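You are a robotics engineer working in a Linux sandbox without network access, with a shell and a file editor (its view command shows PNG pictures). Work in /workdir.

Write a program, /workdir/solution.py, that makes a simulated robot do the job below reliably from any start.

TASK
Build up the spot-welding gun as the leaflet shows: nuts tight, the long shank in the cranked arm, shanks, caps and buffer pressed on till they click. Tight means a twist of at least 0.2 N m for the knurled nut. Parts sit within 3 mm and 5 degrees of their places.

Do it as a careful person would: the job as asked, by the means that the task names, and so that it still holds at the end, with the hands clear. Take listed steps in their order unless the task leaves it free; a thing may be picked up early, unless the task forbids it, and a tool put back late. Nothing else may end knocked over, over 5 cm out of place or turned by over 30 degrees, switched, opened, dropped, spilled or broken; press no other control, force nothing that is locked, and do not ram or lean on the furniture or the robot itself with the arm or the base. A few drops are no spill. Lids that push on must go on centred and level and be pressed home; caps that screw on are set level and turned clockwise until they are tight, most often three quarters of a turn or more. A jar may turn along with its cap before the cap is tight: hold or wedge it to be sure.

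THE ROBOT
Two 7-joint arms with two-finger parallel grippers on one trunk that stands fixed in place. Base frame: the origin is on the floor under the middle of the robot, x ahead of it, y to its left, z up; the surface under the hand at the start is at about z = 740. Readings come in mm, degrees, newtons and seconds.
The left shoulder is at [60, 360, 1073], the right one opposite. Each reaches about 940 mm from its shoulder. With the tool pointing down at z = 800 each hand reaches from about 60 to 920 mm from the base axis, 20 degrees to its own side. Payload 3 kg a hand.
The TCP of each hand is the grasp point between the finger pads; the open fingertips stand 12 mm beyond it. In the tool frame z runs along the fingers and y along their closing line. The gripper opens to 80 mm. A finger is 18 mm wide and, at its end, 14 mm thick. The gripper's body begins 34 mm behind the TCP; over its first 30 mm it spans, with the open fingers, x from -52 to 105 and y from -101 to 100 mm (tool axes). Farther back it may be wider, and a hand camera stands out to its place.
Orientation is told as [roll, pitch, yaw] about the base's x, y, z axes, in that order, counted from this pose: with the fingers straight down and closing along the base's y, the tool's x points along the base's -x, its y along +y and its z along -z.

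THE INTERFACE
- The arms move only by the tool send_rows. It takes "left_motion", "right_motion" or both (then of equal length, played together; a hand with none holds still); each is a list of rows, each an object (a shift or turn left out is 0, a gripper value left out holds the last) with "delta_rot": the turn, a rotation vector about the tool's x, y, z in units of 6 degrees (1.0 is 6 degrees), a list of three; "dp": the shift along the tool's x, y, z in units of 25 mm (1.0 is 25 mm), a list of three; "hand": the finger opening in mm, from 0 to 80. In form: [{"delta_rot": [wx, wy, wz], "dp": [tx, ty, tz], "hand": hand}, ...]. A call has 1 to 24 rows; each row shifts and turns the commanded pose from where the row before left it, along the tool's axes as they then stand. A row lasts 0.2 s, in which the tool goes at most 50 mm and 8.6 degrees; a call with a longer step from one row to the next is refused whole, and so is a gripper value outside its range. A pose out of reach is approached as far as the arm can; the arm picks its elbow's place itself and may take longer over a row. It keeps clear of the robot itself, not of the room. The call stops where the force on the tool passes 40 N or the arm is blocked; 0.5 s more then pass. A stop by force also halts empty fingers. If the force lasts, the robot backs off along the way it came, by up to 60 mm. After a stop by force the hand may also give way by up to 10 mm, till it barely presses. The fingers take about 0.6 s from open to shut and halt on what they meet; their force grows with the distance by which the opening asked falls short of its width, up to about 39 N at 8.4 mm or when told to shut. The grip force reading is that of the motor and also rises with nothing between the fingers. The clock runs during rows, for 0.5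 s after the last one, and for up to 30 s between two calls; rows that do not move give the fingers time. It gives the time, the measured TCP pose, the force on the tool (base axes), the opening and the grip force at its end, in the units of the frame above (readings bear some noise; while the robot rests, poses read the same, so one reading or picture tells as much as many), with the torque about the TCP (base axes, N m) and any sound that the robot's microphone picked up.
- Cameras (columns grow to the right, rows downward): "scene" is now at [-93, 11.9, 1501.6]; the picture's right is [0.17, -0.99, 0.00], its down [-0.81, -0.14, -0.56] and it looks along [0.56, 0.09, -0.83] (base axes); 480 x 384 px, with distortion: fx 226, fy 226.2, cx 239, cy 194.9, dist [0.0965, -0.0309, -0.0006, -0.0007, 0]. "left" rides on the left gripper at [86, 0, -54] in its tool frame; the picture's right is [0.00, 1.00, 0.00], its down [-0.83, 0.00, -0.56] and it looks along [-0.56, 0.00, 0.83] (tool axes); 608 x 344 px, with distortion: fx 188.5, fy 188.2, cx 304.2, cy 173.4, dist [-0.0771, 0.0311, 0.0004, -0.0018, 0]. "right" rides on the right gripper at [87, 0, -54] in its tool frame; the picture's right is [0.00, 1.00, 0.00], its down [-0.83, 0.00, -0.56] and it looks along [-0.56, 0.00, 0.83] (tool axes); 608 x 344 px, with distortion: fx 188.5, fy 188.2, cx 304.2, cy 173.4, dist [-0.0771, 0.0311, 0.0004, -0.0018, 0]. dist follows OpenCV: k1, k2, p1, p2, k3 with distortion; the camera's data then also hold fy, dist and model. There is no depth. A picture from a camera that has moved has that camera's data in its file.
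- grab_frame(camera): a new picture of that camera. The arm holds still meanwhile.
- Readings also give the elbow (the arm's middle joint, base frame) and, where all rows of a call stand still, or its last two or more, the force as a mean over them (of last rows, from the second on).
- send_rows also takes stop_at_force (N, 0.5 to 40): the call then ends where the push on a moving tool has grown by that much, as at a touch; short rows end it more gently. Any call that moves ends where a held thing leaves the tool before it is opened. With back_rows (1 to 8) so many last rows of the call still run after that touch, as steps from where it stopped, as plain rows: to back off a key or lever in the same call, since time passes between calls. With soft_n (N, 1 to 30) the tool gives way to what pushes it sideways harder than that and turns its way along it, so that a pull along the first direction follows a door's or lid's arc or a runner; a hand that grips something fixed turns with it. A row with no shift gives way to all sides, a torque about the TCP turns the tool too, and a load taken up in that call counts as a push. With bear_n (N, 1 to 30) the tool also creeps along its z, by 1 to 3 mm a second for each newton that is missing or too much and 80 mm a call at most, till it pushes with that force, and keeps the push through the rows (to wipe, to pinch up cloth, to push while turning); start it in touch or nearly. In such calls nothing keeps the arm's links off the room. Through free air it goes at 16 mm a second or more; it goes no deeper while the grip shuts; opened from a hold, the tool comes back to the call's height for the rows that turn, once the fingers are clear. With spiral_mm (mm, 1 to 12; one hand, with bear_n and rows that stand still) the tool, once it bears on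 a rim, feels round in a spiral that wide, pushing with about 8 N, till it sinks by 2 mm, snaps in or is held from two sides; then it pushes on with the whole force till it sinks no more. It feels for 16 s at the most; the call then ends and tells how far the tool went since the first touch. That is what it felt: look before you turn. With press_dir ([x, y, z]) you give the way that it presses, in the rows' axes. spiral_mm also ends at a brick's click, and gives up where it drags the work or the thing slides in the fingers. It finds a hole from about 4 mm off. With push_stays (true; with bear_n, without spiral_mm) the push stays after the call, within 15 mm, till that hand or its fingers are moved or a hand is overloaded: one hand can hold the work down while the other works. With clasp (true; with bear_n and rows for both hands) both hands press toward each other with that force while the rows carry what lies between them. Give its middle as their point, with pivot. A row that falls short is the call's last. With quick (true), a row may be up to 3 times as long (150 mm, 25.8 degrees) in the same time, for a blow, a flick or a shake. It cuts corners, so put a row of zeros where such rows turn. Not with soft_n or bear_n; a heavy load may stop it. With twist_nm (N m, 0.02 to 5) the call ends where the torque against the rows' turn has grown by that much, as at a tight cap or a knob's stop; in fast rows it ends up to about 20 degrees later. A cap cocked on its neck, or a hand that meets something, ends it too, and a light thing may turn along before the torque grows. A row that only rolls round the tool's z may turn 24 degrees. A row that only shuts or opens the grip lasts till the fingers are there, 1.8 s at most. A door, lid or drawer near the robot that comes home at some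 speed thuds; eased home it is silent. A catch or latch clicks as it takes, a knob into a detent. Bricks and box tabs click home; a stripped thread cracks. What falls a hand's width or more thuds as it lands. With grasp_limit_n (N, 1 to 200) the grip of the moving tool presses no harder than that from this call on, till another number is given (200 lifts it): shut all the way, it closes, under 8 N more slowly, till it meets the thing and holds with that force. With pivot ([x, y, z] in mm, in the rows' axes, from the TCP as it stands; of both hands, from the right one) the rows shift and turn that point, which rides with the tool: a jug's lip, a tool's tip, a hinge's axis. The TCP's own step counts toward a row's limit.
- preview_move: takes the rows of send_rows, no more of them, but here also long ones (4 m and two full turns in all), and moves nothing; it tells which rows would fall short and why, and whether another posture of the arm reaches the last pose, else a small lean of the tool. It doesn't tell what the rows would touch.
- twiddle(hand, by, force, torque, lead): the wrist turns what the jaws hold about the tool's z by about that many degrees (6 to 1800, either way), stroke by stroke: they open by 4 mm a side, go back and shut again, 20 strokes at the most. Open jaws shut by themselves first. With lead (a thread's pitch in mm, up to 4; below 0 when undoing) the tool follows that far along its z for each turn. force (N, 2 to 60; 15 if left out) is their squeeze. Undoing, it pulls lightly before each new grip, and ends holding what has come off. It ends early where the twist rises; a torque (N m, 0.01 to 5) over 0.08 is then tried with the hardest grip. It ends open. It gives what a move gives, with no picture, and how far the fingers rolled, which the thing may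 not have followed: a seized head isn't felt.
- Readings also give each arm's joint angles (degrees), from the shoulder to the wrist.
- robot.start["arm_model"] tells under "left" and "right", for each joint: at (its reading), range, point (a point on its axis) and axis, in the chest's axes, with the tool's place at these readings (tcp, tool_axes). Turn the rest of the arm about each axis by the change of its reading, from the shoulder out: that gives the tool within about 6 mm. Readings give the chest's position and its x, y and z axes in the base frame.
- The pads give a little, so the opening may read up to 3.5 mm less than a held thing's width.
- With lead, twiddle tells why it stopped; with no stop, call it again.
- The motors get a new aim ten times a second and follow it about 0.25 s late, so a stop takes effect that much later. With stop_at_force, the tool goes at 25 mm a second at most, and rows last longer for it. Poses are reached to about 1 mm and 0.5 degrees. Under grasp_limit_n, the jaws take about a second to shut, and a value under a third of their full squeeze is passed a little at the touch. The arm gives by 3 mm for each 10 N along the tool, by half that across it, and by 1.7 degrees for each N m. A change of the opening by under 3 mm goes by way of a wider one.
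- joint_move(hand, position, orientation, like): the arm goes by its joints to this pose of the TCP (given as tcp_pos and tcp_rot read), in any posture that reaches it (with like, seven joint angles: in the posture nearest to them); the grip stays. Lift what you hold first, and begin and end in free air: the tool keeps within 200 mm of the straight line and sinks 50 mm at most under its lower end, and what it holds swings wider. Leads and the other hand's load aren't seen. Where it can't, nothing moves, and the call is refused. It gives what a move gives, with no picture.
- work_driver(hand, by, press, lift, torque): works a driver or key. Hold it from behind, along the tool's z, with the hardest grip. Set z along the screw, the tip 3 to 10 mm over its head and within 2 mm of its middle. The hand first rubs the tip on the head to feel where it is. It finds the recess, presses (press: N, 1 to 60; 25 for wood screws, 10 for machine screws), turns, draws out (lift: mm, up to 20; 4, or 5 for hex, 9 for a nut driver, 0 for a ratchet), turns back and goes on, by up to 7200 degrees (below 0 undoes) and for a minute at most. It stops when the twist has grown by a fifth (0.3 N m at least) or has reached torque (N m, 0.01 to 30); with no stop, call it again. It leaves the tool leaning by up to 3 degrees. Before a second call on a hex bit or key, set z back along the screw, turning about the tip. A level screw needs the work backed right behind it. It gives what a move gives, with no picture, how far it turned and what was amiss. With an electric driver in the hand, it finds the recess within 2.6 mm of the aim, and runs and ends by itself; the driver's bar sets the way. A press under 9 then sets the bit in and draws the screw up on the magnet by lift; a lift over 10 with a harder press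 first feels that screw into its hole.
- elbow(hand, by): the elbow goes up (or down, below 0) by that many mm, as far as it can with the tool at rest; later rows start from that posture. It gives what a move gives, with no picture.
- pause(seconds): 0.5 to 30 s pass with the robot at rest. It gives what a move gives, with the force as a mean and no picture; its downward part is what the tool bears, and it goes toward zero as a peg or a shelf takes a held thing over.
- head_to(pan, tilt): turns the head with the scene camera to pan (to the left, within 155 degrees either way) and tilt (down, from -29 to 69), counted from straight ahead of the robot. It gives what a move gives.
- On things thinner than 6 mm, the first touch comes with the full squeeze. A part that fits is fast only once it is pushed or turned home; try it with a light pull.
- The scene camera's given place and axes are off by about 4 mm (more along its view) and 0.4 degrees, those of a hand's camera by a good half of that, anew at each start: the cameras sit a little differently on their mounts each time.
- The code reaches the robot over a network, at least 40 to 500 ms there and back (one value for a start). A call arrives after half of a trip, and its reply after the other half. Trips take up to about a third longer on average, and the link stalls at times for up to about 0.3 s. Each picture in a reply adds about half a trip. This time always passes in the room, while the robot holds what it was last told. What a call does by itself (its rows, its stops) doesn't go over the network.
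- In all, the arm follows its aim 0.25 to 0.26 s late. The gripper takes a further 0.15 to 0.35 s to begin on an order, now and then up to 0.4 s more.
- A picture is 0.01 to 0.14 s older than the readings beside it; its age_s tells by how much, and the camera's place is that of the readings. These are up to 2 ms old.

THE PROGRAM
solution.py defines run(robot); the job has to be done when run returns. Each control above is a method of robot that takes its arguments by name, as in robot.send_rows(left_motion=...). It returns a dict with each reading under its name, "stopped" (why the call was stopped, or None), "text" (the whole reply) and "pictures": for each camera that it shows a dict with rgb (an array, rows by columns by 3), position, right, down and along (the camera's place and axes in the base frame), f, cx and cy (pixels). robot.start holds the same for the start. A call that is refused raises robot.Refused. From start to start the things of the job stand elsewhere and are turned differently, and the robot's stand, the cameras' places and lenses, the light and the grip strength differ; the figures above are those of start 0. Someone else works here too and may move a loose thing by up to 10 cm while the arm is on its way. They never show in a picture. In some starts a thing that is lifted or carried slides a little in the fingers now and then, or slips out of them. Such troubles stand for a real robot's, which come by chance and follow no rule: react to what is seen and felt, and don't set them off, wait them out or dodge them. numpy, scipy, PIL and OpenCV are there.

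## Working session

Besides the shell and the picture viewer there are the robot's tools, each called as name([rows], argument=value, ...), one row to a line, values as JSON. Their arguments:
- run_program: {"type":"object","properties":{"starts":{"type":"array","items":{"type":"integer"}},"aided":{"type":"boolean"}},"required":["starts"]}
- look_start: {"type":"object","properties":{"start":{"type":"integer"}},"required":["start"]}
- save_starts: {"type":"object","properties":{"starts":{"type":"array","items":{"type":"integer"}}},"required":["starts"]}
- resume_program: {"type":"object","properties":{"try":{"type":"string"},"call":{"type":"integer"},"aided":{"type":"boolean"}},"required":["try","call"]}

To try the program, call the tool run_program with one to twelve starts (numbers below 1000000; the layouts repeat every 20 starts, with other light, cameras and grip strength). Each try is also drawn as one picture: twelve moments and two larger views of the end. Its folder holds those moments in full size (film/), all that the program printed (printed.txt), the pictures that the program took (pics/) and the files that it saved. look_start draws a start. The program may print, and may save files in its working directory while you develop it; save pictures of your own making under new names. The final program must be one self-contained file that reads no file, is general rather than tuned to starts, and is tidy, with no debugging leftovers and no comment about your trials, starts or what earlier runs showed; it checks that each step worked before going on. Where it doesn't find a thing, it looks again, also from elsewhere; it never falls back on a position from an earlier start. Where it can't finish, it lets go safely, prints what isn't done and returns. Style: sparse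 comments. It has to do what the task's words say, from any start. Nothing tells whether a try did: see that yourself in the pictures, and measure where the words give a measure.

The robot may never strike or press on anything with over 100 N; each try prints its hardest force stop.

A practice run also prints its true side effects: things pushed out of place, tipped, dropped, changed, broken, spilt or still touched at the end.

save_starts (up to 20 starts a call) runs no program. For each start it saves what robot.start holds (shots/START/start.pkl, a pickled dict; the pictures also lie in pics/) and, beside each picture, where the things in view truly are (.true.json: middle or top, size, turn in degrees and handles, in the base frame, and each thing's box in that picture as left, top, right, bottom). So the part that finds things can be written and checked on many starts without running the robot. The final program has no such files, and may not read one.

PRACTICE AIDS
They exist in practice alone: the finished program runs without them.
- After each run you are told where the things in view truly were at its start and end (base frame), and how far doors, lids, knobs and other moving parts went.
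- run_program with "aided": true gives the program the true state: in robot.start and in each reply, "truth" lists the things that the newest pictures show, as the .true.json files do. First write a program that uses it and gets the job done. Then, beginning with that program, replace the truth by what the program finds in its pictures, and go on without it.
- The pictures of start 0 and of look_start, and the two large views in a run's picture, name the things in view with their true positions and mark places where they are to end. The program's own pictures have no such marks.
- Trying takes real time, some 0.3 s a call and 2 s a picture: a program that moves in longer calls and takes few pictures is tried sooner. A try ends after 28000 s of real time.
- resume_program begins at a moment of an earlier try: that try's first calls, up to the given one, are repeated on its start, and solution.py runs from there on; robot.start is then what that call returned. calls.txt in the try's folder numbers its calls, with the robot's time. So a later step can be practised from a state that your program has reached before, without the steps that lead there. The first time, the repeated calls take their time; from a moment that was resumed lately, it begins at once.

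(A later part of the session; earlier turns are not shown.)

```bash
cd /workdir && cat src/b_model.py src/k_steps.py src/m_job.py src/n_hands.py
```

```text
# ---------------------------------------------------------------- the things on the bench
# Gun frame: origin on the bench under the pivot post, x toward the transformer, y toward the cylinder.
# Each part goes to its place along its own -z.

STUDS = {'clamp': (-6, -100, 81), 'pivot': (0, 0, 86), 'post': (64, 0, 86), 'terminal': (38, -54, 75)}
CRANK_STUD = (-59.5, 32)
LINK = (8, 62)
CRANK_END = (-173.7, 39.3)
FAR_LUG = (-97.7, 85.9)
PEG = (-44, 67)

GUN = Shape([
    Solid(box(-145.5, 169.5, -122, 87, 0, 9), 'steel'),
    Solid(box(-62, 165.5, -117, 83.2, 8, 20.5, 10), 'steel'),
    Solid(box(84, 161, -114, -36, 19, 72, 4), 'steel', edges=False),
    Solid(box(-40, 84.5, -113, -87.3, 19, 35), 'copper'),
    Solid(box(25, 84.5, -66.8, -41.3, 19, 55), 'copper'),
    Solid(box(-50, -34.2, -57.8, -40.2, 19, 55.3), 'white'),
    Solid(box(-135.9, -120.1, -109, -91.2, 8, 37.3), 'white'),
    Solid(box(-135.9, -120.1, 27, 44.8, 8, 37.3), 'white'),
    Solid(post(*LINK, 10.7, 35, 44.3), 'steel'),
    Solid(rod((17, 62, 39), (60, 62, 39), 4), 'steel', edges=False),
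    Solid(box(59, 161, 44, 80, 19, 61), 'black', edges=False),
    *[Solid(post(x, 0, 14.7, 19, 29.8), 'steel') for x in (0, 64)],
    *[Solid(post(x, 0, 6, 29, 71), 'steel') for x in (0, 64)],
    *[Solid(post(x, y, 3.8, 31, z), 'steel', edges=False) for x, y, z in STUDS.values()],
    *[Solid(post(x, -100, 3, 31, 66), 'steel', edges=False) for x in (-28, 16)],
    Solid(post(*PEG, 3, 19, 47.5), 'steel', edges=False),
    *[Solid(post(-133.5, y, 7, 8, 14), 'steel', edges=False) for y in (-61, -1)],
], [outline_mark([(100.8, -93.9, 72.8), (147, -93.9, 72.8), (147, -53.8, 72.8), (100.8, -53.8, 72.8)]),
    hole((*LINK, 44.3), 4.7)])

GUN_SPACE = Solid(box(-195, 170, -122, 87, 0, 90), edges=False)

CRADLES = (-72, -24, 24, 72)
TRAY = Shape([
    Solid(box(-95, 95, -94, 94, 0, 8), 'white'),
    *[Solid(box(x + dx - 1.2, x + dx + 1.2, -84, -37, 7, 11), 'steel', edges=False) for x in CRADLES for dx in (-7, 7)],
    *[Solid(post(x, y, r, 7, z), 'steel', edges=False) for x, y, r, z in
      ((-67, 66, 5.5, 20), (-67, 66, 9, 15), (0, 66, 5.5, 24), (67, 66, 5, 24), (-67, 4, 3.5, 20), (67, 4, 3, 14), (0, 4, 7, 28))],
])

LEAFLET = Shape([Solid([(x, y, z) for x in (-212, 212) for y, z in ((0, 0), (162, 263), (230, 0))])])


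def bush_shape(flange, body, bore_r, height):
    return Shape([Solid(post(0, 0, flange, height - 4, height), 'copper'), Solid(post(0, 0, body, 0, height - 3), 'copper')],
                 bore(0, 0, bore_r, 0, height))


def shank_shape(body):
    return Shape([Solid(lathe((4.3, 0), (5.5, 2), (5.6, 16)), 'copper'), Solid(post(0, 0, 8, 15.3, 15.3 + body), 'copper'),
                  Solid(lathe((5.5, 15 + body), (5.4, 21 + body), (4.3, 22.7 + body)), 'copper')])


def three_holes(height):
    return [rim for x, r in ((-22, 3.8), (0, 5), (22, 3.8)) for rim in bore(x, 0, r, 0, height)]


def shunt_shape():
    path = [(-33, 0), (-55, 0), (-70, 1.5), (-82.5, 6), (-91.5, 14.5), (-96.5, 27), (-97.7, 40), (-97.7, 53)]
    solids = [box(-23, 11.7, -10.8, 10.8, 0, 4.2, 3), box(-108.5, -86.9, 62.9, 97.6, 0, 4.2, 3),
              rod((-19, 0, 7), (-33.5, 0, 7), 7.3), rod((-97.7, 67, 7), (-97.7, 52.5, 7), 7.3)]
    for a, b in zip(np.array(path), path[1:]):
        solids.append(rod((*(a - unit(b - a)), 7), (*(b + unit(b - a)), 7), 6.7))
    return Shape([Solid(s, 'copper') for s in solids], bore(0, 0, 4.8, 0, 4.2) + bore(*FAR_LUG, 4.8, 0, 4.2))


SHAPES = {
    'straight arm': Shape([Solid(box(-32.7, 32.7, -12, 12, 0, 20, 2.5), 'copper'),
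                           Solid(rod((-157, 0, 10), (-32, 0, 10), 8), 'copper'),
                           Solid(box(-180, -156.4, -12, 12, 0, 20), 'copper')],
                          three_holes(20) + [hole((-168.2, 12, 10), 6, Y)]),
    'clamp plate': Shape([Solid(box(-33, 33, -12, 12, 0, 10, 2.5), 'black')], three_holes(10)),
    'nut': Shape([Solid(post(0, 0, 12.6, 5, 14.6), 'brass'), Solid(post(0, 0, 8, 0, 6), 'brass')], bore(0, 0, 4.9, 0, 14.6)),
    'buffer': Shape([Solid(lathe((9, 0), (9, 17), (7, 19)), 'black')], [hole((0, 0, 0), 3.6, -Z), hole((0, 0, 19), 7)]),
    'washer': Shape([Solid(post(0, 0, 17, 0, 4.8), 'copper')], bore(0, 0, 6.8, 0, 4.8)),
    'sleeve': Shape([Solid(post(0, 0, 9.8, 0, 30), 'grey')], bore(0, 0, 6.6, 0, 30)),
    'cranked arm': Shape([Solid(prism(np.vstack([circle(0, 0, 18.7), circle(-64.8, 36, 14)]), 0, 20), 'silver'),
                          Solid(prism(np.vstack([circle(0, 0, 12.4), circle(*LINK, 12.4)]), 10, 20), 'silver'),
                          Solid(rod((-163, 36, 10), (-66, 36, 10), 8), 'copper'),
                          Solid(box(-186, -162.4, 24, 48, 0, 20), 'copper'),
                          Solid(post(*CRANK_STUD, 3.8, 19, 40), 'steel')],
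                         bore(0, 0, 9.6, 0, 20) + bore(*LINK, 6.5, 10, 20) + [hole((-174.2, 24, 10), 6, -Y)]),
    'large bush': bush_shape(15, 8.7, 6.4, 24),
    'small bush': bush_shape(10, 5.7, 4.5, 14),
    'pin': Shape([Solid(post(0, 0, 9, 27.5, 38), 'red'), Solid(post(0, 0, 3.9, 0, 28), 'steel')]),
    'side plate': Shape([Solid(prism(np.vstack([circle(-32, 0, 16), circle(32, 0, 16)]), 0, 9.8), 'green')],
                        bore(-32, 0, 6.5, 0, 9.8) + bore(32, 0, 6.5, 0, 9.8)),
    'shunt': shunt_shape(),
    'short shank': shank_shape(14.6),
    'long shank': shank_shape(28),
    'cap': Shape([Solid(lathe((8, 0), (8, 13), (7.4, 16.5), (5.8, 19.7), (3, 22.3)), 'copper')], [hole((0, 0, 0), 5.8, -Z)]),
}


def finger_solids(gap):
    solids = []
    for side in (-1, 1):
        def section(half, inner, outer, z):
            return [(x, side * (gap / 2 + y), z) for x in (-half, half) for y in (inner, outer)]
        solids.append(section(9, 0, 14, 12) + section(9, 0, 15, -5))
        solids.append(section(9, 6, 15, -4) + section(10.5, 12, 27, -30) + section(10.5, 12, 27, -35))
        solids.append(section(10.5, 0, 27, -26) + section(10.5, 0, 27, -35))
    return [Solid(np.array(s, float), edges=False) for s in solids]


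HAND_BODY = [Solid(s, edges=False) for s in (
    np.vstack([box(-19, 19, -90, 90, -35, -34), box(-24, 24, -103, 103, -55, -50), box(-32, 32, -103, 103, -130, -100)]),
    box(-52.5, -20, -17, 17, -78, -40),
    np.array([(x, y, z) for y in (-16, 16) for x, z in ((20, -84), (20, -106), (74, -58), (96, -45), (112, -68), (92, -86))]),
    post(0, 0, 62, -300, -125),
)]


# ---------------------------------------------------------------- the leaflet's steps

# The part, what it sits on, its pose there, the heights over that seat at which it has to find a hole or a stud,
# and how it is made fast.
Step = collections.namedtuple('Step', 'name host seat gates fixing', defaults=[None])
SOCKETS = {'straight arm': shift(-168.2, -3.3, 10) @ turn(X, -90), 'cranked arm': shift(*CRANK_END, 10.3) @ turn(X, 90)}
STEPS = [
    Step('straight arm', 'gun', at(-6, -100, 35), (46, 31)),
    Step('clamp plate', 'gun', at(-6, -100, 55), (26, 11)),
    Step('nut', 'gun', at(-6, -100, 65), (16,), 'screw'),
    Step('buffer', 'gun', at(*PEG, 34.5), (13,), 'click'),
    Step('washer', 'gun', at(0, 0, 30), (56, 41)),
    Step('sleeve', 'gun', at(64, 0, 30), (56, 41)),
    Step('cranked arm', 'gun', at(0, 0, 35), (51, 36)),
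    Step('large bush', 'gun', at(0, 0, 35), (51, 36, 20)),
    Step('small bush', 'cranked arm', at(*LINK, 10), (10,)),
    Step('pin', 'cranked arm', at(*LINK, -2.2), (26.2, 11.5)),
    Step('side plate', 'gun', at(32, 0, 60), (26, 11)),
    Step('nut', 'gun', at(0, 0, 70), (16,), 'screw'),
    Step('nut', 'gun', at(64, 0, 70), (16,), 'screw'),
    Step('shunt', 'cranked arm', at(38, -54, 20), (20,)),
    Step('nut', 'gun', at(38, -54, 59.2), (16,), 'screw'),
    Step('nut', 'cranked arm', at(*CRANK_STUD, 24.2), (16,), 'screw'),
    Step('short shank', 'straight arm', SOCKETS['straight arm'], (15.3,), 'click'),
    Step('long shank', 'cranked arm', SOCKETS['cranked arm'], (15.3,), 'click'),
    Step('cap', 'straight arm', SOCKETS['straight arm'] @ shift(0, 0, 29.6), (7.5,), 'click'),
    Step('cap', 'cranked arm', SOCKETS['cranked arm'] @ shift(0, 0, 42.9), (7.5,), 'click'),
]
KIT = [step.name for step in STEPS]
MOUNTING = {step.name: step for step in STEPS}


def choose(bench, arms, parts, target):
    """What to do next to bring one of the parts to the target: ('fit' or 'relay', grip), ('drag', part, ...) or None."""
    best = np.inf, None
    options = {part: grips(bench, arms, part) for part in parts}
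    for part in sorted(parts, key=lambda p: -p.pose[2, 2] * 500 + norm(p.centre - target[:3, 3])):
        cost, grip = plan_direct(bench, part, options[part], target, best[0] - 0.5)
        best = least(best, (cost, ('fit', grip)))
    for part in parts:
        if best[0] > 5:
            options[part] = with_eased(bench, part, options[part])
            cost, grip = plan_direct(bench, part, options[part], target, best[0])
            best = least(best, (cost, ('fit', grip)))
        if best[0] > 9:
            cost, grip = plan_relay(bench, arms, part, options[part], target)
            best = least(best, (cost + 4, ('relay', grip)))
        if best[0] > 9 and grip_cost(bench, arms, part) > 6:
            cost, *drag = plan_drag(bench, arms, part)
            best = least(best, (cost + 6 + 11 * (part.name in ROUND), ('drag', part, *drag)))
    return best


# ---------------------------------------------------------------- getting about and keeping track

# Points of the gun frame to look at: x, y, z, the camera's distance and its swing round the point.
CALIBRATION_LOOKS = {
    'left': [(-20, -40, 35, 250, 0), (-20, -60, 35, 165, 60), (20, -20, 35, 190, -65), (-60, 0, 35, 175, 170)],
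    'right': [(120, -40, 35, 250, 0), (60, -70, 35, 170, -55), (180, 0, 35, 200, 70), (300, 0, 35, 170, -170)],
}
SURVEY_LOOKS = {
    'left': [(-230, 90, 0, 230, 0), (-450, 80, 0, 240, 0), (-470, -150, 0, 240, 0), (-250, -150, 0, 230, 0), (-40, -210, 0, 230, 0)],
    'right': [(240, 150, 0, 220, 0), (450, 130, 0, 230, 0), (480, -80, 0, 230, 0), (330, -60, 0, 190, 0), (430, -270, 0, 230, 0),
              (260, -230, 0, 220, 0), (100, -190, 0, 220, 0)],
}


class Unfinished(Exception):
    pass


class Station:
    """The two arms, and what they have seen of the bench."""

    def __init__(self, robot):
        self.robot, self.sounds = robot, []
        self.arms = [Arm(robot, name, self.sounds) for name in ('left', 'right')]
        self.bench = self.lifts = None
        self.sides = itertools.cycle((0, 30, -30))

    @property
    def clicks(self):
        return self.sounds.count('snap') - self.sounds.count('pop')

    def park(self, arm):
        goal = tool_pose((310, 540 * arm.side, 1040), -10 * arm.side)
        if not arm.parked:
            arm.parked = self.go(arm, goal) if self.bench else arm.send(eased(arm.arc(arm.aim, goal), 42))

    def travel(self, arm, goal, gap=None):
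        """Takes the arm to the goal, with the other out of the way. Without a gap the fingers stay as they are."""
        self.park(self.arms[arm is self.arms[0]])
        arm.parked = False
        return self.go(arm, goal, gap)

    def go(self, arm, goal, gap=None):
        for failed in (False, True):
            rise, onward = route(self.bench, arm, goal, max(arm.gap, gap or 0))
            if not arm.send(rise):
                break
            if arm.elbow_sag > 65 and not arm.lost_load:
                arm.raise_elbow()
            if failed or abs(arm.joints[2]) > 80 or abs(arm.joints[4]) > 100:
                self.unwind(arm)
                onward = sum(route(self.bench, arm, goal, max(arm.gap, gap or 0)), [])
            if not arm.lost_load and arm.send(onward, gap):
                return apart(arm.aim, goal) < 3 or arm.line(goal)
            if arm.lost_load:
                return False
        arm.mishaps.append(goal)
        return False

    def unwind(self, arm):
        """Takes the arm high up and, by its joints, into its usual posture."""
        arm.line(at_height(arm.aim, 1120))
        if arm.pose[2, 3] > 1060 and not arm.lost_load:
            with contextlib.suppress(self.robot.Refused):
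                arm.call('joint_move', position=[340, 540 * arm.side, 1120], orientation=[0, 0, -10 * arm.side],
                         like=[-33 * arm.side, -35, 0, 145, 0, 70, -43 * arm.side])
            arm.raise_elbow()

    def look_at(self, arm, point, distance, swing=0):
        pose = vantage(self.bench, arm, point, distance, swing)[1]
        return [arm.look()] if pose is not None and self.travel(arm, pose, 80) else []

    def tour(self, arm, looks, extra_swing=0):
        return [view for *point, distance, swing in looks
                for view in self.look_at(arm, apply(self.bench.gun, point), distance, swing + extra_swing)]

    def look_round(self, point, distance, swings):
        def cost(arm):
            return vantage(self.bench, arm, point, distance)[0] + arm.parked / 2 + norm(point - arm.shoulder) / 300

        for arm in sorted(self.arms, key=cost):
            views = [view for swing in swings for view in self.look_at(arm, point, distance, swing)]
            if views:
                break
        return views

    def survey(self):
        for arm in self.arms:
            self.park(arm)
        scene = View(self.robot.grab_frame(camera='scene')['pictures']['scene'])
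        scene.balance = bench_colour([scene])
        self.bench = Bench(*find_fixtures([scene]))
        bench, views = self.bench, []
        for arm in self.arms[::-1]:
            own = self.tour(arm, CALIBRATION_LOOKS[arm.name] + SURVEY_LOOKS[arm.name])
            arm.balance = bench_colour(own)
            for view in own:
                view.balance = arm.balance
            if not views:
                bench.gun, bench.tray = closer_pose(own, GUN_PROBES, bench.gun), closer_pose(own, TRAY_PROBES, bench.tray)
            _, gun, tray = calibrate(own, bench.gun, bench.tray)
            arm.mount, gun, tray = calibrate(own, best_of_neighbours(own[:4], GUN, gun), tray, (4, 3, 2, 1.5, 1.5))
            if views:
                arm.rebase(bench.gun[:3, 3] - gun[:3, 3], own)
            else:
                bench.gun, bench.tray = gun, tray
            views += own
        bench.leaflet = fit(views, LEAFLET, closer_pose(views, LEAFLET_PROBES, bench.leaflet), (9, 9, 0, 0, 0, 3), (8, 5, 3, 2),
                            [(GUN, bench.gun)])
        bench.outline = bench_outline(views)
        bench.parts = identify(bench, views, KIT, bench.gun[:3, 3], 800)

    def missing(self):
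        return list((collections.Counter(KIT) - collections.Counter(p.name for p in self.bench.parts)).elements())

    def review(self, views, centre, reach, sure):
        """Forgets the loose parts that are no longer where they were, and looks for all that are missing."""
        bench = self.bench
        loose, bench.parts = bench.loose(), [p for p in bench.parts if p.step]
        for view in views:
            view.expect(bench.things())
        for part in loose:
            near = [v for v in nearest_views(views, part.centre, 3) if norm(v.eye - part.centre) < 280]
            if len(near) < 2 or refined(near, part.name, part.pose, 3)[1] > 0.3:
                bench.parts.append(part)
        if self.missing():
            for part in identify(bench, views, self.missing(), centre, reach, True, sure):
                part.just_found = part.strayed = True
                bench.parts.append(part)

    def search(self, name, point):
        """Looks for a missing part round the point, then ever wider."""
        count, side = self.missing().count(name), next(self.sides)
        views = self.look_round(point, 170, (side, side + 75, side - 75))
        for host in self.bench.parts:
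            if host.step and host.name == 'cranked arm' and norm(host.centre - point) < 200:
                self.register(views, host.name)
        self.review(views, point, 130, 0.5)
        if self.missing().count(name) == count:
            for angle in range(0, 360, 72):
                views += self.look_round(point + 110 * across(angle + side), 190, (angle / 2 - 72,))
            self.review(views, point, 240, 0.5)
        for swing in (0, 70):
            if self.missing().count(name) == count:
                for arm in self.arms:
                    views += self.tour(arm, SURVEY_LOOKS[arm.name] + CALIBRATION_LOOKS[arm.name][1:], swing)
                self.review(views, self.bench.gun[:3, 3], 800, 0)

    def find_again(self, part):
        self.bench.parts.remove(part)
        self.search(part.name, np.r_[part.centre[:2], min(part.centre[2], BENCH_LEVEL + 35)])

    def glance(self, arm, without=None):
        return arm.look().expect(self.bench.things(without))

    def register(self, views, name):
        """Measures how the fitted arm of that name lies now."""
        if name != 'gun':
            host = self.bench.fitted(name)
            for view in views:
                view.expect(self.bench.things(host))
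            poses = [fit(views, host.shape, host.pose @ turn(Z, a), (0.5, 0.3, 0, 0, 0, 1.7), (7, 5, 3, 2, 1.5), about=host.pose)
                     for a in (0, -1.7, 1.7, -3.4, 3.4)]
            pose = max(poses, key=lambda T: match(views, host.shape, T))
            if edge_score(views, host.shape, pose)[1] > 100:
                self.bench.move_host(host, pose)


# ---------------------------------------------------------------- taking, sliding and setting down

HOVER = 45
# How freely a held part rolls, tips and swivels in the fingers.
WOBBLES = {'shunt': (5, 4, 5), 'cranked arm': (1.5, 3, 6)}


def gone_by(part, pose):
    return norm(apply(pose, part.shape.points) - apply(part.pose, part.shape.points)).max()


def approach(station, arm, part, tool, gap):
    """Goes over a loose part and looks at it. Gives the tool's pose as corrected by the look, or None."""
    if not station.travel(arm, shift(0, 0, HOVER) @ tool, gap):
        arm.mishaps.append(tool)
        return None
    pose, quality = refined([station.glance(arm, part)], part.name, part.pose, 3)
    trusted, part.just_found = part.just_found, False
    if quality > 0.4 and gone_by(part, pose) < 6:
        pose = between(part.pose, pose, 0.35 if gone_by(part, pose) < 2.2 else 1)
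        tool, part.pose = pose @ inv(part.pose) @ tool, pose
    elif not trusted:
        return station.find_again(part)
    return tool


def come_down(arm, tool, height=18):
    """Lowers the hand to the pose, true to the readings over the last stretch, and tells whether nothing was in the way."""
    over = shift(0, 0, height) @ tool
    if arm.feel(over[:3, 3] - arm.aim[:3, 3], 6, 5) > 3:
        return False
    arm.settle(over, 0.7)
    return arm.feel(tool[:3, 3] - arm.pose[:3, 3], 5) < 3


def weighs_too_much(arm):
    """Whether something else has come up with a small part."""
    if arm.load.part.name not in ROUND or arm.force[2] > -1.8:
        return False
    arm.inch()
    return arm.force[2] < -2.2


def take(station, grip):
    arm, part = grip.arm, grip.part
    tool = approach(station, arm, part, grip.tool, grip.opening)
    if tool is None:
        return False
    if come_down(arm, tool):
        arm.grip(0)
        if -4.5 < arm.gap - grip.width < 3.5:
            view = station.glance(arm, part)
            off = inv(view.tool) @ tool
            pose = view.tool @ shift(off[0, 3], 0, off[2, 3]) @ turn(Y, rotvec(off)[1]) @ grip.held
            spread = (0.3, 1, 1.5, 0, 0, 0) if part.name in ROUND else (1.5, 1.5, 0.3, 0, 0, 3)
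            seen = fit([view], part.shape, pose, spread, (4, 2.5, 1.5, 1.5), about=pose @ shift(part.shape.centre))
            grip.quality = match([view], part.shape, seen)
            part.pose = seen if grip.quality > 0.25 else pose
            grip.held, arm.load = inv(view.tool) @ part.pose, grip
            if arm.feel(10 * Z, 16, 5) < 3 and not weighs_too_much(arm):
                return True
            arm.feel(tool[:3, 3] - arm.pose[:3, 3], 5)
            arm.load = None
        arm.grip(grip.opening)
    arm.mishaps.append(tool)
    station.bench.empty_grabs.append(part.centre)
    arm.nudge(HOVER * Z)
    station.find_again(part)
    return False


def let_go(arm, room=7):
    grip, arm.load = arm.load, None
    grip.part.pose = arm.pose @ grip.held
    arm.grip(grip.width + room)
    arm.nudge(35 * Z)


def still_held(station, arm):
    """If the part has slipped out of the fingers, looks for it below."""
    if not arm.lost_load:
        return True
    part, arm.load = arm.load.part, None
    part.pose = arm.pose @ shift(-part.shape.centre)
    station.find_again(part)
    return False


def check_hold(station, view, grip):
    """Measures how the part sits in the fingers now. Gives the quality of that, as a share of the best so far."""
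    part, small = grip.part, grip.part.name in ROUND
    view.expect(station.bench.things(part))
    part.pose = view.tool @ grip.held
    pinch = at(*apply(view.tool, (0, 0, 7)), heading(view.tool[:3, 1]) - 90)
    roll, tip, swivel = (0, 2 * (part.name not in ELECTRODE), 0) if small else WOBBLES.get(part.name, (1.5, 4, 1.5))
    in_sight = len(seen_edges(view, part.shape, part.pose))

    def tried(slide, angle):
        return shift(0, 0, -slide) @ pinch @ turn(Z if swivel > tip else Y, angle) @ inv(pinch) @ part.pose

    def fitted(slide, angle):
        pose = fit([view], part.shape, tried(slide, angle), (0.5, 0.5, 2.5, roll, tip, swivel), (5, 3, 2, 1.5, 1.5), about=pinch)
        score, count = edge_score([view], part.shape, pose)
        score = score * min(count / (in_sight + 1), 1) - gone_by(part, pose) / 70 if small else match([view], part.shape, pose)
        return score - slide / 300 - min(abs(angle), 20) / 400, pose

    quality, pose = max((fitted(0, angle) for angle in ((0, 2, -2, 4, -4, 6, -6) if swivel > tip else (0,))), key=lambda o: o[0])
    if quality < 0.8 * grip.quality:
        guesses = itertools.product((0, 3, 6, 10), (0,) if not tip else range(-24, 25, 8) if small else range(-56, 57, 4))
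        painted = paint_scorer([view], part.shape, part.pose, 25 if small else 200)
        guesses = sorted(guesses, key=lambda g: -painted(tried(*g)))
        quality, pose = max([(quality, pose)] + [fitted(*g) for g in guesses[:8] + [(3, 0), (6, 0)]], key=lambda o: o[0])
    share = quality / max(grip.quality, 0.01)
    if share > 0.45 and (not small or gone_by(part, pose) > 1.5):
        part.pose, grip.held, grip.quality = pose, inv(view.tool) @ pose, max(quality, grip.quality)
    return share


def set_down(station, arm, target):
    """Puts the held part on a free spot, the right way up if it can, and looks how it came to lie."""
    grip, bench = arm.load, station.bench
    part = grip.part
    cost, pose, rest = best_set_down(bench, station.arms, grip, grip.held, target,
                                     lambda: min(onward_cost(bench, station.arms, part, target), 40))
    if pose is None:
        pose = rest = anywhere(bench, station.arms, grip)
    arrived = station.travel(arm, shift(0, 0, 22) @ pose @ inv(grip.held))
    if still_held(station, arm):
        arm.feel(-25 * Z if arrived else (BENCH_LEVEL - arm.pose[2, 3]) * Z, 3, 2)
        girth = 2 * norm(part.shape.points[:, :2]).max() if part.name in ROUND else 0
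        let_go(arm, 12 + max(girth - grip.width, 0))
        station.find_again(part)


def slide(arm, move, pressing):
    """Goes along the bench, keeping up a light push if it is pressing. Gives the way that it made."""
    arm.tare()
    touched = not pressing or arm.press(-11 * Z, 4)
    start, count = arm.pose[:3, 3], int(norm(move) / 15) + 1
    for _ in range(count if touched else 0):
        if pressing:
            arm.inch(np.clip((arm.inch()[2] - 6) / 4, max(start[2] - 3 - arm.pose[2, 3], -1.5), 3) * Z)
        if not arm.nudge(move / count, step=4, stop_at_force=10):
            break
    made = (arm.pose[:3, 3] - start) * (1, 1, 0)
    arm.nudge(3 * Z if pressing else -2 * unit(move))
    return made


def drag(station, part, arm, tool, move, pressing):
    """Slides a part with the shut fingers, which press on its top or push it from behind."""
    tool, start = approach(station, arm, part, tool, 2), part.centre
    if tool is not None:
        if come_down(arm, shift(0, 0, 5 * pressing) @ tool, 12):
            part.pose = shift(slide(arm, move, pressing)) @ part.pose
        arm.nudge(HOVER * Z)
        station.find_again(part)
        if any(norm(other.centre - start) < 6 for other in station.bench.loose(part.name)):
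            arm.mishaps.append(tool)
```

```bash
cd /workdir && cat src/p_fit.py
```

```text
# ---------------------------------------------------------------- fitting the parts

PITCH = 1.25
THREAD = 7.6
RUN_IN = 9
PINCH_FORCES = (6, 9, 12, 15, 18)
DROOP = 0.02


def bring(station, arm, step):
    """Carries the held part to just before its seat. Gives its pose when seated and how far over that to let go."""
    grip, bench = arm.load, station.bench
    for _ in range(3):
        target = bench.seat(step)
        around = bench.obstacles(target[:3, 3], 330, grip.part)
        _, pose, drop = least(best_way_in(grip, target, around), (99, *best_way_in(grip, target, around, 2)[1:]))
        if pose is None:
            break
        spin, entry = inv(target) @ pose, shift(0, 0, step.gates[0] + RUN_IN)
        planned = pose @ entry @ inv(grip.held)
        aside = 14 * planned[:3, 0] * (1, 1, 0) * (step.fixing == 'screw')
        if not station.travel(arm, shift(aside + 15 * Z) @ planned):
            break
        view = arm.look()
        grip.part.pose = view.tool @ grip.held
        station.register([view], step.host)
        if check_hold(station, view, grip) < 0.45 and step.name not in ROUND or step.name == 'shunt' and grip.quality < 0.5:
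            arm.mishaps.append(pose @ inv(grip.held))
            break
        pose = bench.seat(step) @ spin
        before = pose @ entry @ inv(grip.held)
        if norm(rotvec(inv(planned) @ before)) < 4:
            arm.line(shift(aside + 12 * Z) @ before)
            if arm.feel(-12 * Z) > 2 or aside.any() and arm.feel(-aside, pace=5) > 2:
                break
            arm.settle(before, 0.7, grip.held[:3, 3], pose[:3, 2])
            return pose, drop
    return None, 0


def next_spot(centre, misses):
    """The likeliest place of a hole that was expected at the centre."""
    spots = centre + level_grid(-3.5, 3.5, -3.5, 3.5, 0, 0.5)[..., :2].reshape(-1, 2)
    odds = np.exp(-0.5 * (norm(spots - centre) / 1.6) ** 2)
    for miss in misses:
        odds *= 1 - 0.9 * np.exp(-(norm(spots - miss) / 1.1) ** 4)
    return spots[odds.argmax()]


def swings_away(step):
    return step.name in ELECTRODE and step.host == 'cranked arm'


def push_on(arm, step, pose, drop, firmness, lift):
    """Slides the held part onto its seat in short steps. It gives way sideways, and tries other spots where it sticks."""
    axes, held, heard = pose[:3, :3], arm.load.held, len(arm.sounds)
    home = THREAD if step.fixing == 'screw' else drop
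    # A long part tips in the fingers when it is forced.
    gentle, leeway = firmness * np.clip(170 / SHAPES[step.name].radius, 1.7, 5), 6
    if swings_away(step):
        gentle, leeway = 3, 14
    gates, misses, pressed, landed = [home, *step.gates], [], 0, 0
    centre = spot = lift * axes[2, :2]
    arm.tare()
    for _ in range(160):
        place, force = (inv(pose) @ arm.pose @ held)[:3, 3], (arm.force - arm.rest) @ axes
        height, push, clicked = place[2], force[2], 'snap' in arm.sounds[heard:]
        ahead = min([max(height - gate - 3, 0) for gate in gates if height > gate - 3] + [6])
        pressed = pressed + push / (10 if ahead else gentle) if push > (10 if ahead else gentle) else 0
        if arm.lost_load or clicked or height < (home + 0.7 if drop else home - leeway) or len(misses) > 8:
            break
        if misses and height < gates[-1] - 4:
            centre, misses = spot, []
        if height < step.gates[-1] - 3:
            if step.name in ELECTRODE:
                landed = landed + push / 3 if push > 2.4 + 0.3 * norm(force[:2]) else 0
            if landed > 1.7 or push > (3.5 if height < home + 2.5 and step.fixing != 'click' else 11):
                break
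        elif pressed > 2:
            misses.append(place[:2])
            gates.append(height)
            spot = next_spot(centre, misses)
            arm.inch(axes @ (0, 0, 2.5 + push / 3.3), axes @ (*np.clip(spot - place[:2], -1.8, 1.8), 0))
            continue
        if norm(force[:2]) > 1.6:
            spot = place[:2] + 0.18 * force[:2]
        pace = 0 if landed else 0.9 if push > gentle or step.name in ELECTRODE and height < 4 else max(ahead, 1.3)
        arm.inch(axes @ (*np.clip(0.55 * (spot - place[:2]), -1.5, 1.5), -pace))
    if arm.lost_load or not (clicked or home - leeway < height < min(home + leeway - 1.5, step.gates[-1] - 3)):
        return False
    arm.ease(2 if step.fixing == 'click' else 4)
    return True


def lies_true(station, arm, step, pose):
    """Looks, before letting go, whether a long part has tipped, or the cranked arm has only been pushed aside."""
    grip = arm.load
    if swings_away(step) and station.clicks < 1:
        view = arm.look()
        grip.part.pose = view.tool @ grip.held
        station.register([view], step.host)
        return (inv(station.bench.seat(step)) @ grip.part.pose)[2, 3] < step.gates[0] - 2.2
    if step.name not in HEAVY:
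        return True
    share = check_hold(station, arm.look(), grip)
    off = inv(pose) @ grip.part.pose
    return off[2, 3] < 4 and angle_between(off[:3, 2], Z) < 5 and (share > 0.88 or step.name != 'shunt')


def best_hand(station, tools, width, slack, without=None):
    """The arm, pose and opening that suit best of the given (cost, pose) pairs."""
    around = station.bench.obstacles(tools[0][1][:3, 3], 300, without)
    options = []
    for cost, tool in tools:
        room, opening = room_cost(around, BENCH_LEVEL, tool, width, slack)
        options += [(cost + room + effort(arm, tool) + arm.awkwardness(tool) + arm.parked, arm, tool, opening) for arm in station.arms]
    return (cheapest(options) + [(np.inf, None, None, None)])[0][1:]


def press_down(station, part, force):
    """Presses on the top of an upright part with a shut fingertip."""
    top = apply(part.pose, (0, 0, part.shape.points[:, 2].max()))
    tools = [(0, tool_pose(top + 8 * Z, yaw) @ shift(0, -7, -12)) for yaw in range(0, 360, 30)]
    arm, tool, _ = best_hand(station, tools, 0, (0,))
    if arm and station.travel(arm, shift(0, 0, 30) @ tool, 0):
        if come_down(arm, tool):
            arm.tare()
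            arm.press(-16 * Z, force)
        arm.nudge(30 * Z)


def lift_tip(arm, seat, back, height):
    """Rolls the pinching hand about the socket's back, so that the other finger lifts what it presses on."""
    arm.send([turned_about(arm.aim, apply(seat, back * Z), np.cross(seat[:3, 2], Z), np.degrees(height / arm.gap))] * 3)


def pinch(station, part, step):
    """Squeezes a shank or cap home against the back of its socket, so that the gun's arm bears no load.
    Tells whether the part was there."""
    bench = station.bench
    back = (inv(step.seat) @ SOCKETS[step.host])[2, 3] - 8.7
    width = part.shape.points[:, 2].max() - back - 0.7
    opening = min(width + 13, 80)

    def tools():
        seat = bench.seat(step)
        middle = apply(seat, (0, 0, back + width / 2 + 0.8))
        return [((pitch / 28) ** 2, tool_pose(middle, heading(seat[:3, 2]) + side, pitch) @ shift(0, 0, -6))
                for side in (90, -90) for pitch in PITCHES[:7]]

    arm, tool, _ = best_hand(station, tools(), opening, (0,), part)
    if arm is None or not station.travel(arm, shift(0, 0, 35) @ tool, opening):
        return False
    station.register([arm.look()], step.host)
    tool, seat = min((T for _, T in tools()), key=lambda T: apart(T, tool)), bench.seat(step)
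    there = come_down(arm, tool, 20)
    if there:
        arm.tare()
        heard = len(arm.sounds)
        arm.squeeze(4, width + 0.4)
        arm.ease(1.5)
        if part.name == 'cap' and not arm.sounds[heard:]:
            lift_tip(arm, seat, back, DROOP * width)
        for force in PINCH_FORCES:
            if there and not arm.sounds[heard:]:
                arm.squeeze(force)
                there = arm.gap > width - 4
        arm.release(opening)
        arm.line(tool)
    arm.nudge(35 * Z)
    return there


def reseat(station, shank):
    """A shank that has popped loose clicks only after it has been drawn out a little. One that resists is left as it is."""
    seat, long = station.bench.seat(MOUNTING[shank.name]), shank.name == 'long shank'
    axis, point = seat[:3, 2], apply(seat, (0, 0, 29 if long else 26.5))
    tools = [((pitch / 28) ** 2, tool_pose(point, heading(axis) + half, pitch) @ shift(0, 0, -8))
             for half in (0, 180) for pitch in PITCHES[:7]]
    arm, tool, opening = best_hand(station, tools, 16, (12,), shank)
    if arm and station.travel(arm, shift(0, 0, 30) @ tool, opening):
        if come_down(arm, tool):
            clicks = station.clicks
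            arm.tare()
            arm.squeeze(4)
            arm.ease(1.5)
            arm.squeeze(15)
            # The cranked arm comes along by its play.
            fast = station.clicks > clicks or arm.press((9 if long else 4.5) * axis, 3.5)
            if not fast or station.clicks < clicks:
                arm.press(-(22 if long else 14) * axis, 7)
            arm.ease()
            arm.release(opening)
        arm.nudge(30 * Z)


def click_home(station, part, step):
    """Presses till this step has brought one more click than pops; a cap may knock a shank loose."""
    if step.name not in ELECTRODE:
        for _ in range(3):
            if station.clicks < 1:
                press_down(station, part, 14)
        return station.clicks > 0
    shanks = sorted((p for p in station.bench.parts if 'shank' in p.name and (p.step or p is part)),
                    key=lambda p: norm(p.centre - part.centre))
    for attempt in range(6):
        if attempt and station.clicks < 1:
            reseat(station, shanks[-1 if attempt == 3 and 'pop' in station.sounds else 0])
        if station.clicks < 1 and not pinch(station, part, step):
            return False
    return station.clicks > 0


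def hub_error(station, view):
    """Measures the cranked arm against the post in the same picture. Gives its seat there and how far it is off."""
    bench = station.bench
    crank, seat = bench.fitted('cranked arm'), bench.seat(MOUNTING['cranked arm'])
    view.expect(bench.things(crank))
    poses = [fit([view], crank.shape, crank.pose @ turn(Z, a), (2, 2, 0, 0, 0, 3), (7, 5, 3, 2, 1.5), about=crank.pose) for a in (0, -2.5, 2.5)]
    crank.pose = max(poses, key=lambda T: match([view], crank.shape, T))
    gun = fit([view.expect(bench.things()[1:])], GUN, bench.gun, (1, 1, 0, 0, 0, 0), (3, 2, 1.5, 1.5))
    seat = gun @ inv(bench.gun) @ seat
    return seat, norm((seat - crank.pose)[:2, 3])


def centre_hub(station, within):
    """Centres the cranked arm's hole on the post, so that the bush finds room between the two."""
    crank = station.bench.fitted('cranked arm')

    def tools():
        return [(cost + abs(s - 40) / 8, tool_pose(apply(crank.pose, s * across(151) + 17 * Z), heading(crank.pose[:3, 0]) + yaw))
                for s in (40, 44, 36) for cost, yaw in ((0, 151), (1, -29))]

    arm, tool, opening = best_hand(station, tools(), 33, (9, 6), crank)
    if arm is None or not station.travel(arm, shift(0, 0, 35) @ tool, opening):
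        return
    if hub_error(station, arm.look())[1] > within:
        if come_down(arm, min((T for _, T in tools()), key=lambda T: apart(T, tool))):
            arm.grip(0)
            for _ in range(3):
                view = arm.look()
                seat, error = hub_error(station, view)
                if error < 0.7:
                    break
                held = inv(view.tool) @ crank.pose
                arm.settle(shift(1.5 * Z) @ seat @ inv(held), 0.5, held[:3, 3])
                arm.settle(seat @ inv(held), 0.5, held[:3, 3])
                crank.pose = seat
            arm.grip(opening)
        arm.nudge(35 * Z)


def swing_crank(station, point, within):
    """Brings a point of the cranked arm to its place, by gently shutting the fingers on the arm's rod where that belongs."""
    bench = station.bench
    crank, place = bench.fitted('cranked arm'), apply(bench.gun, (*point, 0))
    for attempt in range(4):
        station.register(station.look_round(apply(crank.pose, (-70, 35, 20)), 170, (40 * attempt,)), crank.name)
        pivot = crank.pose[:3, 3]
        angle = wrap(heading(place - pivot) - heading(apply(crank.pose, (*point, 0)) - pivot))
        if abs(angle) < within:
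            return
        goal = turned_about(crank.pose, pivot, Z, np.clip(angle, -6, 6))
        tools = [(0, tool_pose(apply(goal, (-148, 36, 18)), heading(goal[:3, 0]) + yaw)) for yaw in (0, 180)]
        arm, tool, opening = best_hand(station, tools, 16, (12 + 5.2 * min(abs(angle), 6),), crank)
        if arm and station.travel(arm, shift(0, 0, 30) @ tool, opening):
            if come_down(arm, tool):
                arm.squeeze(4)
                arm.squeeze(4)
                arm.release(opening)
                bench.move_host(crank, goal)
            arm.nudge(30 * Z)


def inspect(station, views, part, step, seat):
    """Checks that the part is on its seat; if not, it counts as loose again."""
    quality, pose = height_seen(views, part.shape, seat, step.gates[0])
    if gone_by(part, pose) > 2.5 or quality < 0.35:
        more = station.look_round(apply(seat, part.shape.centre), 130, (60, -60))
        views += [view.expect(station.bench.things(part)) for view in more]
        quality, pose = height_seen(views, part.shape, seat, step.gates[0])
    if quality < 0.25:
        station.find_again(part)
    elif gone_by(part, pose) < 2.8:
        return True
    part.pose = pose
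    return False


def widest_sweep(arm, around, top):
    """The tool's place for turning a nut with this top, and the yaws between which the open fingers have room."""
    yaws = arm.polar(shift(top))[1] - 45 * arm.side + np.arange(-140, 141, 5)
    best = None, [0]
    for bite in (9, 6.5, 4.5, 3.5):
        place = top + (12 - bite) * Z
        free = [around.clearance(hand_bulk(34), tool_pose(place, yaw)) > 1.3 and arm.strain(tool_pose(place, yaw)) < 1 for yaw in yaws]
        sweep = max(([yaws[i] for i in group] for ok, group in itertools.groupby(range(len(yaws)), free.__getitem__) if ok),
                    key=len, default=[])
        if len(sweep) > 1.5 * len(best[1]):
            best = place, sweep
    return best[0], best[1][-1], best[1][0]


def roll_to(arm, yaw, pace=23, **options):
    start, angle = arm.aim, arm.polar(arm.aim)[2] - yaw
    count = int(abs(angle) / pace) + 1
    return arm.send([start @ turn(Z, angle * (i + 1) / count) for i in range(count)], **options)


def tighten(station, nut, step):
    """Runs the nut down its stud stroke by stroke, and pulls it up with the full grip. Gives the arm that did it."""
    bench = station.bench

    def top(turned):
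        return apply(bench.seat(step), (0, 0, 14.6 + max(THREAD - turned / 360 * PITCH, 0)))

    around = bench.obstacles(top(0), 300, nut)
    arm = min(station.arms, key=lambda a: effort(a, tool_pose(top(2000), a.polar(shift(top(0)))[1])) + a.parked / 2)
    turned, twist_wanted = 360 / PITCH * np.clip(THREAD - (nut.pose - bench.seat(step))[2, 3], 0, THREAD), 0.28
    there = stiff = tight = False
    for _ in range(40):
        place, start, end = widest_sweep(arm, around, top(turned + 280))
        if place is None:
            break
        if not there or not end - 3 < arm.polar(arm.aim)[2] < start + 3:
            if not station.travel(arm, tool_pose(place + 22 * Z, start), 34):
                break
            if step.host != 'gun':
                station.register([arm.look()], step.host)
            place[:2], there = top(0)[:2], True
            arm.feel(place + Z - arm.aim[:3, 3])
            arm.settle(tool_pose(place + Z, start), 0.6)
        else:
            roll_to(arm, start)
            arm.line(tool_pose(place + Z, start))
        arm.send([arm.aim, shift(-Z) @ arm.aim], 0 if stiff else 19)
        if abs(arm.gap - 24.3) > 2.7:
            break
        if stiff:
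            tight, stiff = not roll_to(arm, max(end, start - 46), 2, twist_nm=twist_wanted), False
            twist_wanted = max(twist_wanted - 0.035, 0.21)
        else:
            stiff = not roll_to(arm, end, twist_nm=0.15)
            twist_wanted = twist_wanted if stiff else 0.28
        turned += start - arm.polar(arm.pose)[2]
        arm.send([arm.aim], 34)
        if tight:
            break
    arm.grip(34)
    arm.nudge(35 * Z)
    return arm if tight else None


def make_fast(station, arm, part, step):
    """Tightens or presses a part that is on its seat, and checks it."""
    if step.fixing == 'click':
        part.pose = station.bench.seat(step)
        fast = click_home(station, part, step)
    elif step.fixing == 'screw':
        fast = arm = tighten(station, part, step)
    if step.fixing and not fast:
        station.find_again(part)
        return False
    part.pose = station.bench.seat(step)
    if step.fixing == 'click' or inspect(station, [station.glance(arm, part)] if arm else [], part, step, part.pose):
        part.step = step
    return part.step is step


def fit_part(station, arm, step):
    grip = arm.load
    for firmness in (1,) if step.name in ('large bush', 'shunt') else (1, 2):
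        pose, drop = bring(station, arm, step)
        if pose is None:
            break
        lift = next(station.lifts) if swings_away(step) else 0
        if not push_on(arm, step, pose, drop, firmness, lift) or not lies_true(station, arm, step, pose):
            arm.mishaps.append(pose @ inv(grip.held))
            if arm.lost_load:
                break
            way_out = max(step.gates[0] + RUN_IN - (inv(pose) @ arm.pose @ grip.held)[2, 3], 1)
            if arm.feel(way_out * pose[:3, 2], 14) < RUN_IN:
                continue
        let_go(arm)
        return make_fast(station, arm, grip.part, step)
    if still_held(station, arm):
        set_down(station, arm, station.bench.seat(step))
    return False


def on_seat(part, step, seat):
    """Whether a loose part has come to lie on its seat, or so near that it only has to be made fast."""
    *aside, height = apply(inv(seat), part.centre) - part.shape.centre
    slack = {None: 2.8, 'screw': THREAD + 3, 'click': step.gates[0] - 2}[step.fixing]
    facing = (inv(seat) @ part.pose).diagonal()
    return np.hypot(*aside) < 3 and -3 < height < slack and facing[2] > 0.99 and (part.name in ROUND or abs(facing[0]) > 0.997)


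def clear_ground(station, step):
    """Moves away the loose parts that would come to lie under the part of this step."""
    bench = station.bench
    coming, target = [(SHAPES[step.name], bench.seat(step))], bench.gun @ shift(0, 0, 100)
    for _ in range(5):
        under = [part for part in bench.loose() if part.name != step.name and bench.headroom(part, coming) < 4]
        _, grip = least((np.inf, None), *(plan_relay(bench, station.arms, p, grips(bench, station.arms, p), target) for p in under))
        if grip is None:
            break
        if take(station, grip):
            set_down(station, grip.arm, target)


def build(station, step):
    bench, stuck, tried = station.bench, 0, False
    bench.step, station.lifts = step, itertools.cycle((0, -1.3, 1.3))
    station.sounds.clear()
    if step.name in HEAVY:
        clear_ground(station, step)
    for attempt in range(16):
        if step.name in ('small bush', 'pin'):
            swing_crank(station, LINK, 0.9)
        elif tried and swings_away(step):
            swing_crank(station, CRANK_END, 1.5)
        if not bench.loose(step.name):
            station.search(step.name, bench.tray[:3, 3])
        target, parts = bench.seat(step), bench.loose(step.name)
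        if not parts:
            raise Unfinished(f'the {step.name} is nowhere to be seen')
        there = [part for part in parts if on_seat(part, step, target)]
        if there and attempt % 4 < 3:
            if make_fast(station, None, there[0], step):
                return
            continue
        cost, action = choose(bench, station.arms, [part for part in parts if part.strayed], target)
        if cost == np.inf:
            cost, action = choose(bench, station.arms, [part for part in parts if not part.strayed], target)
        if cost == np.inf:
            stuck += 1
            if stuck > 2:
                raise Unfinished(f'the hands cannot get at the {step.name}')
            station.find_again(parts[0])
        elif action[0] == 'drag':
            drag(station, *action[1:])
        elif action[0] == 'relay':
            if take(station, action[1]):
                set_down(station, action[1].arm, target)
        else:
            if step.name == 'large bush':
                centre_hub(station, 0.8 if tried else 1.3)
            tried = True
            if take(station, action[1]) and fit_part(station, action[1].arm, step):
                return
    raise Unfinished(f'the {step.name} would not go on')


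def check_pin(station):
    """Work on the cranked arm can lift the link pin; if so, it is pressed down again."""
    pin = station.bench.fitted('pin')
    for _ in range(2):
        views = [view.expect(station.bench.things(pin)) for view in station.look_round(pin.centre, 130, (0, 60))]
        seat = station.bench.seat(pin.step)
        pin.pose = height_seen(views, pin.shape, seat, 12)[1]
        if (pin.pose - seat)[2, 3] > 1.5:
            press_down(station, pin, 8)
        else:
            break


def run(robot):
    station, to_do = Station(robot), list(STEPS)
    try:
        station.survey()
        while to_do:
            build(station, to_do[0])
            to_do.pop(0)
        swing_crank(station, CRANK_END, 0.6)
        check_pin(station)
    except (Unfinished, robot.Refused) as trouble:
        print(f'Stopped: {trouble}. Not fitted: {", ".join(step.name for step in to_do)}.')
    for arm in station.arms:
        if arm.load:
            arm.feel((BENCH_LEVEL - arm.pose[2, 3]) * Z, 3)
            let_go(arm)
        station.park(arm)
```

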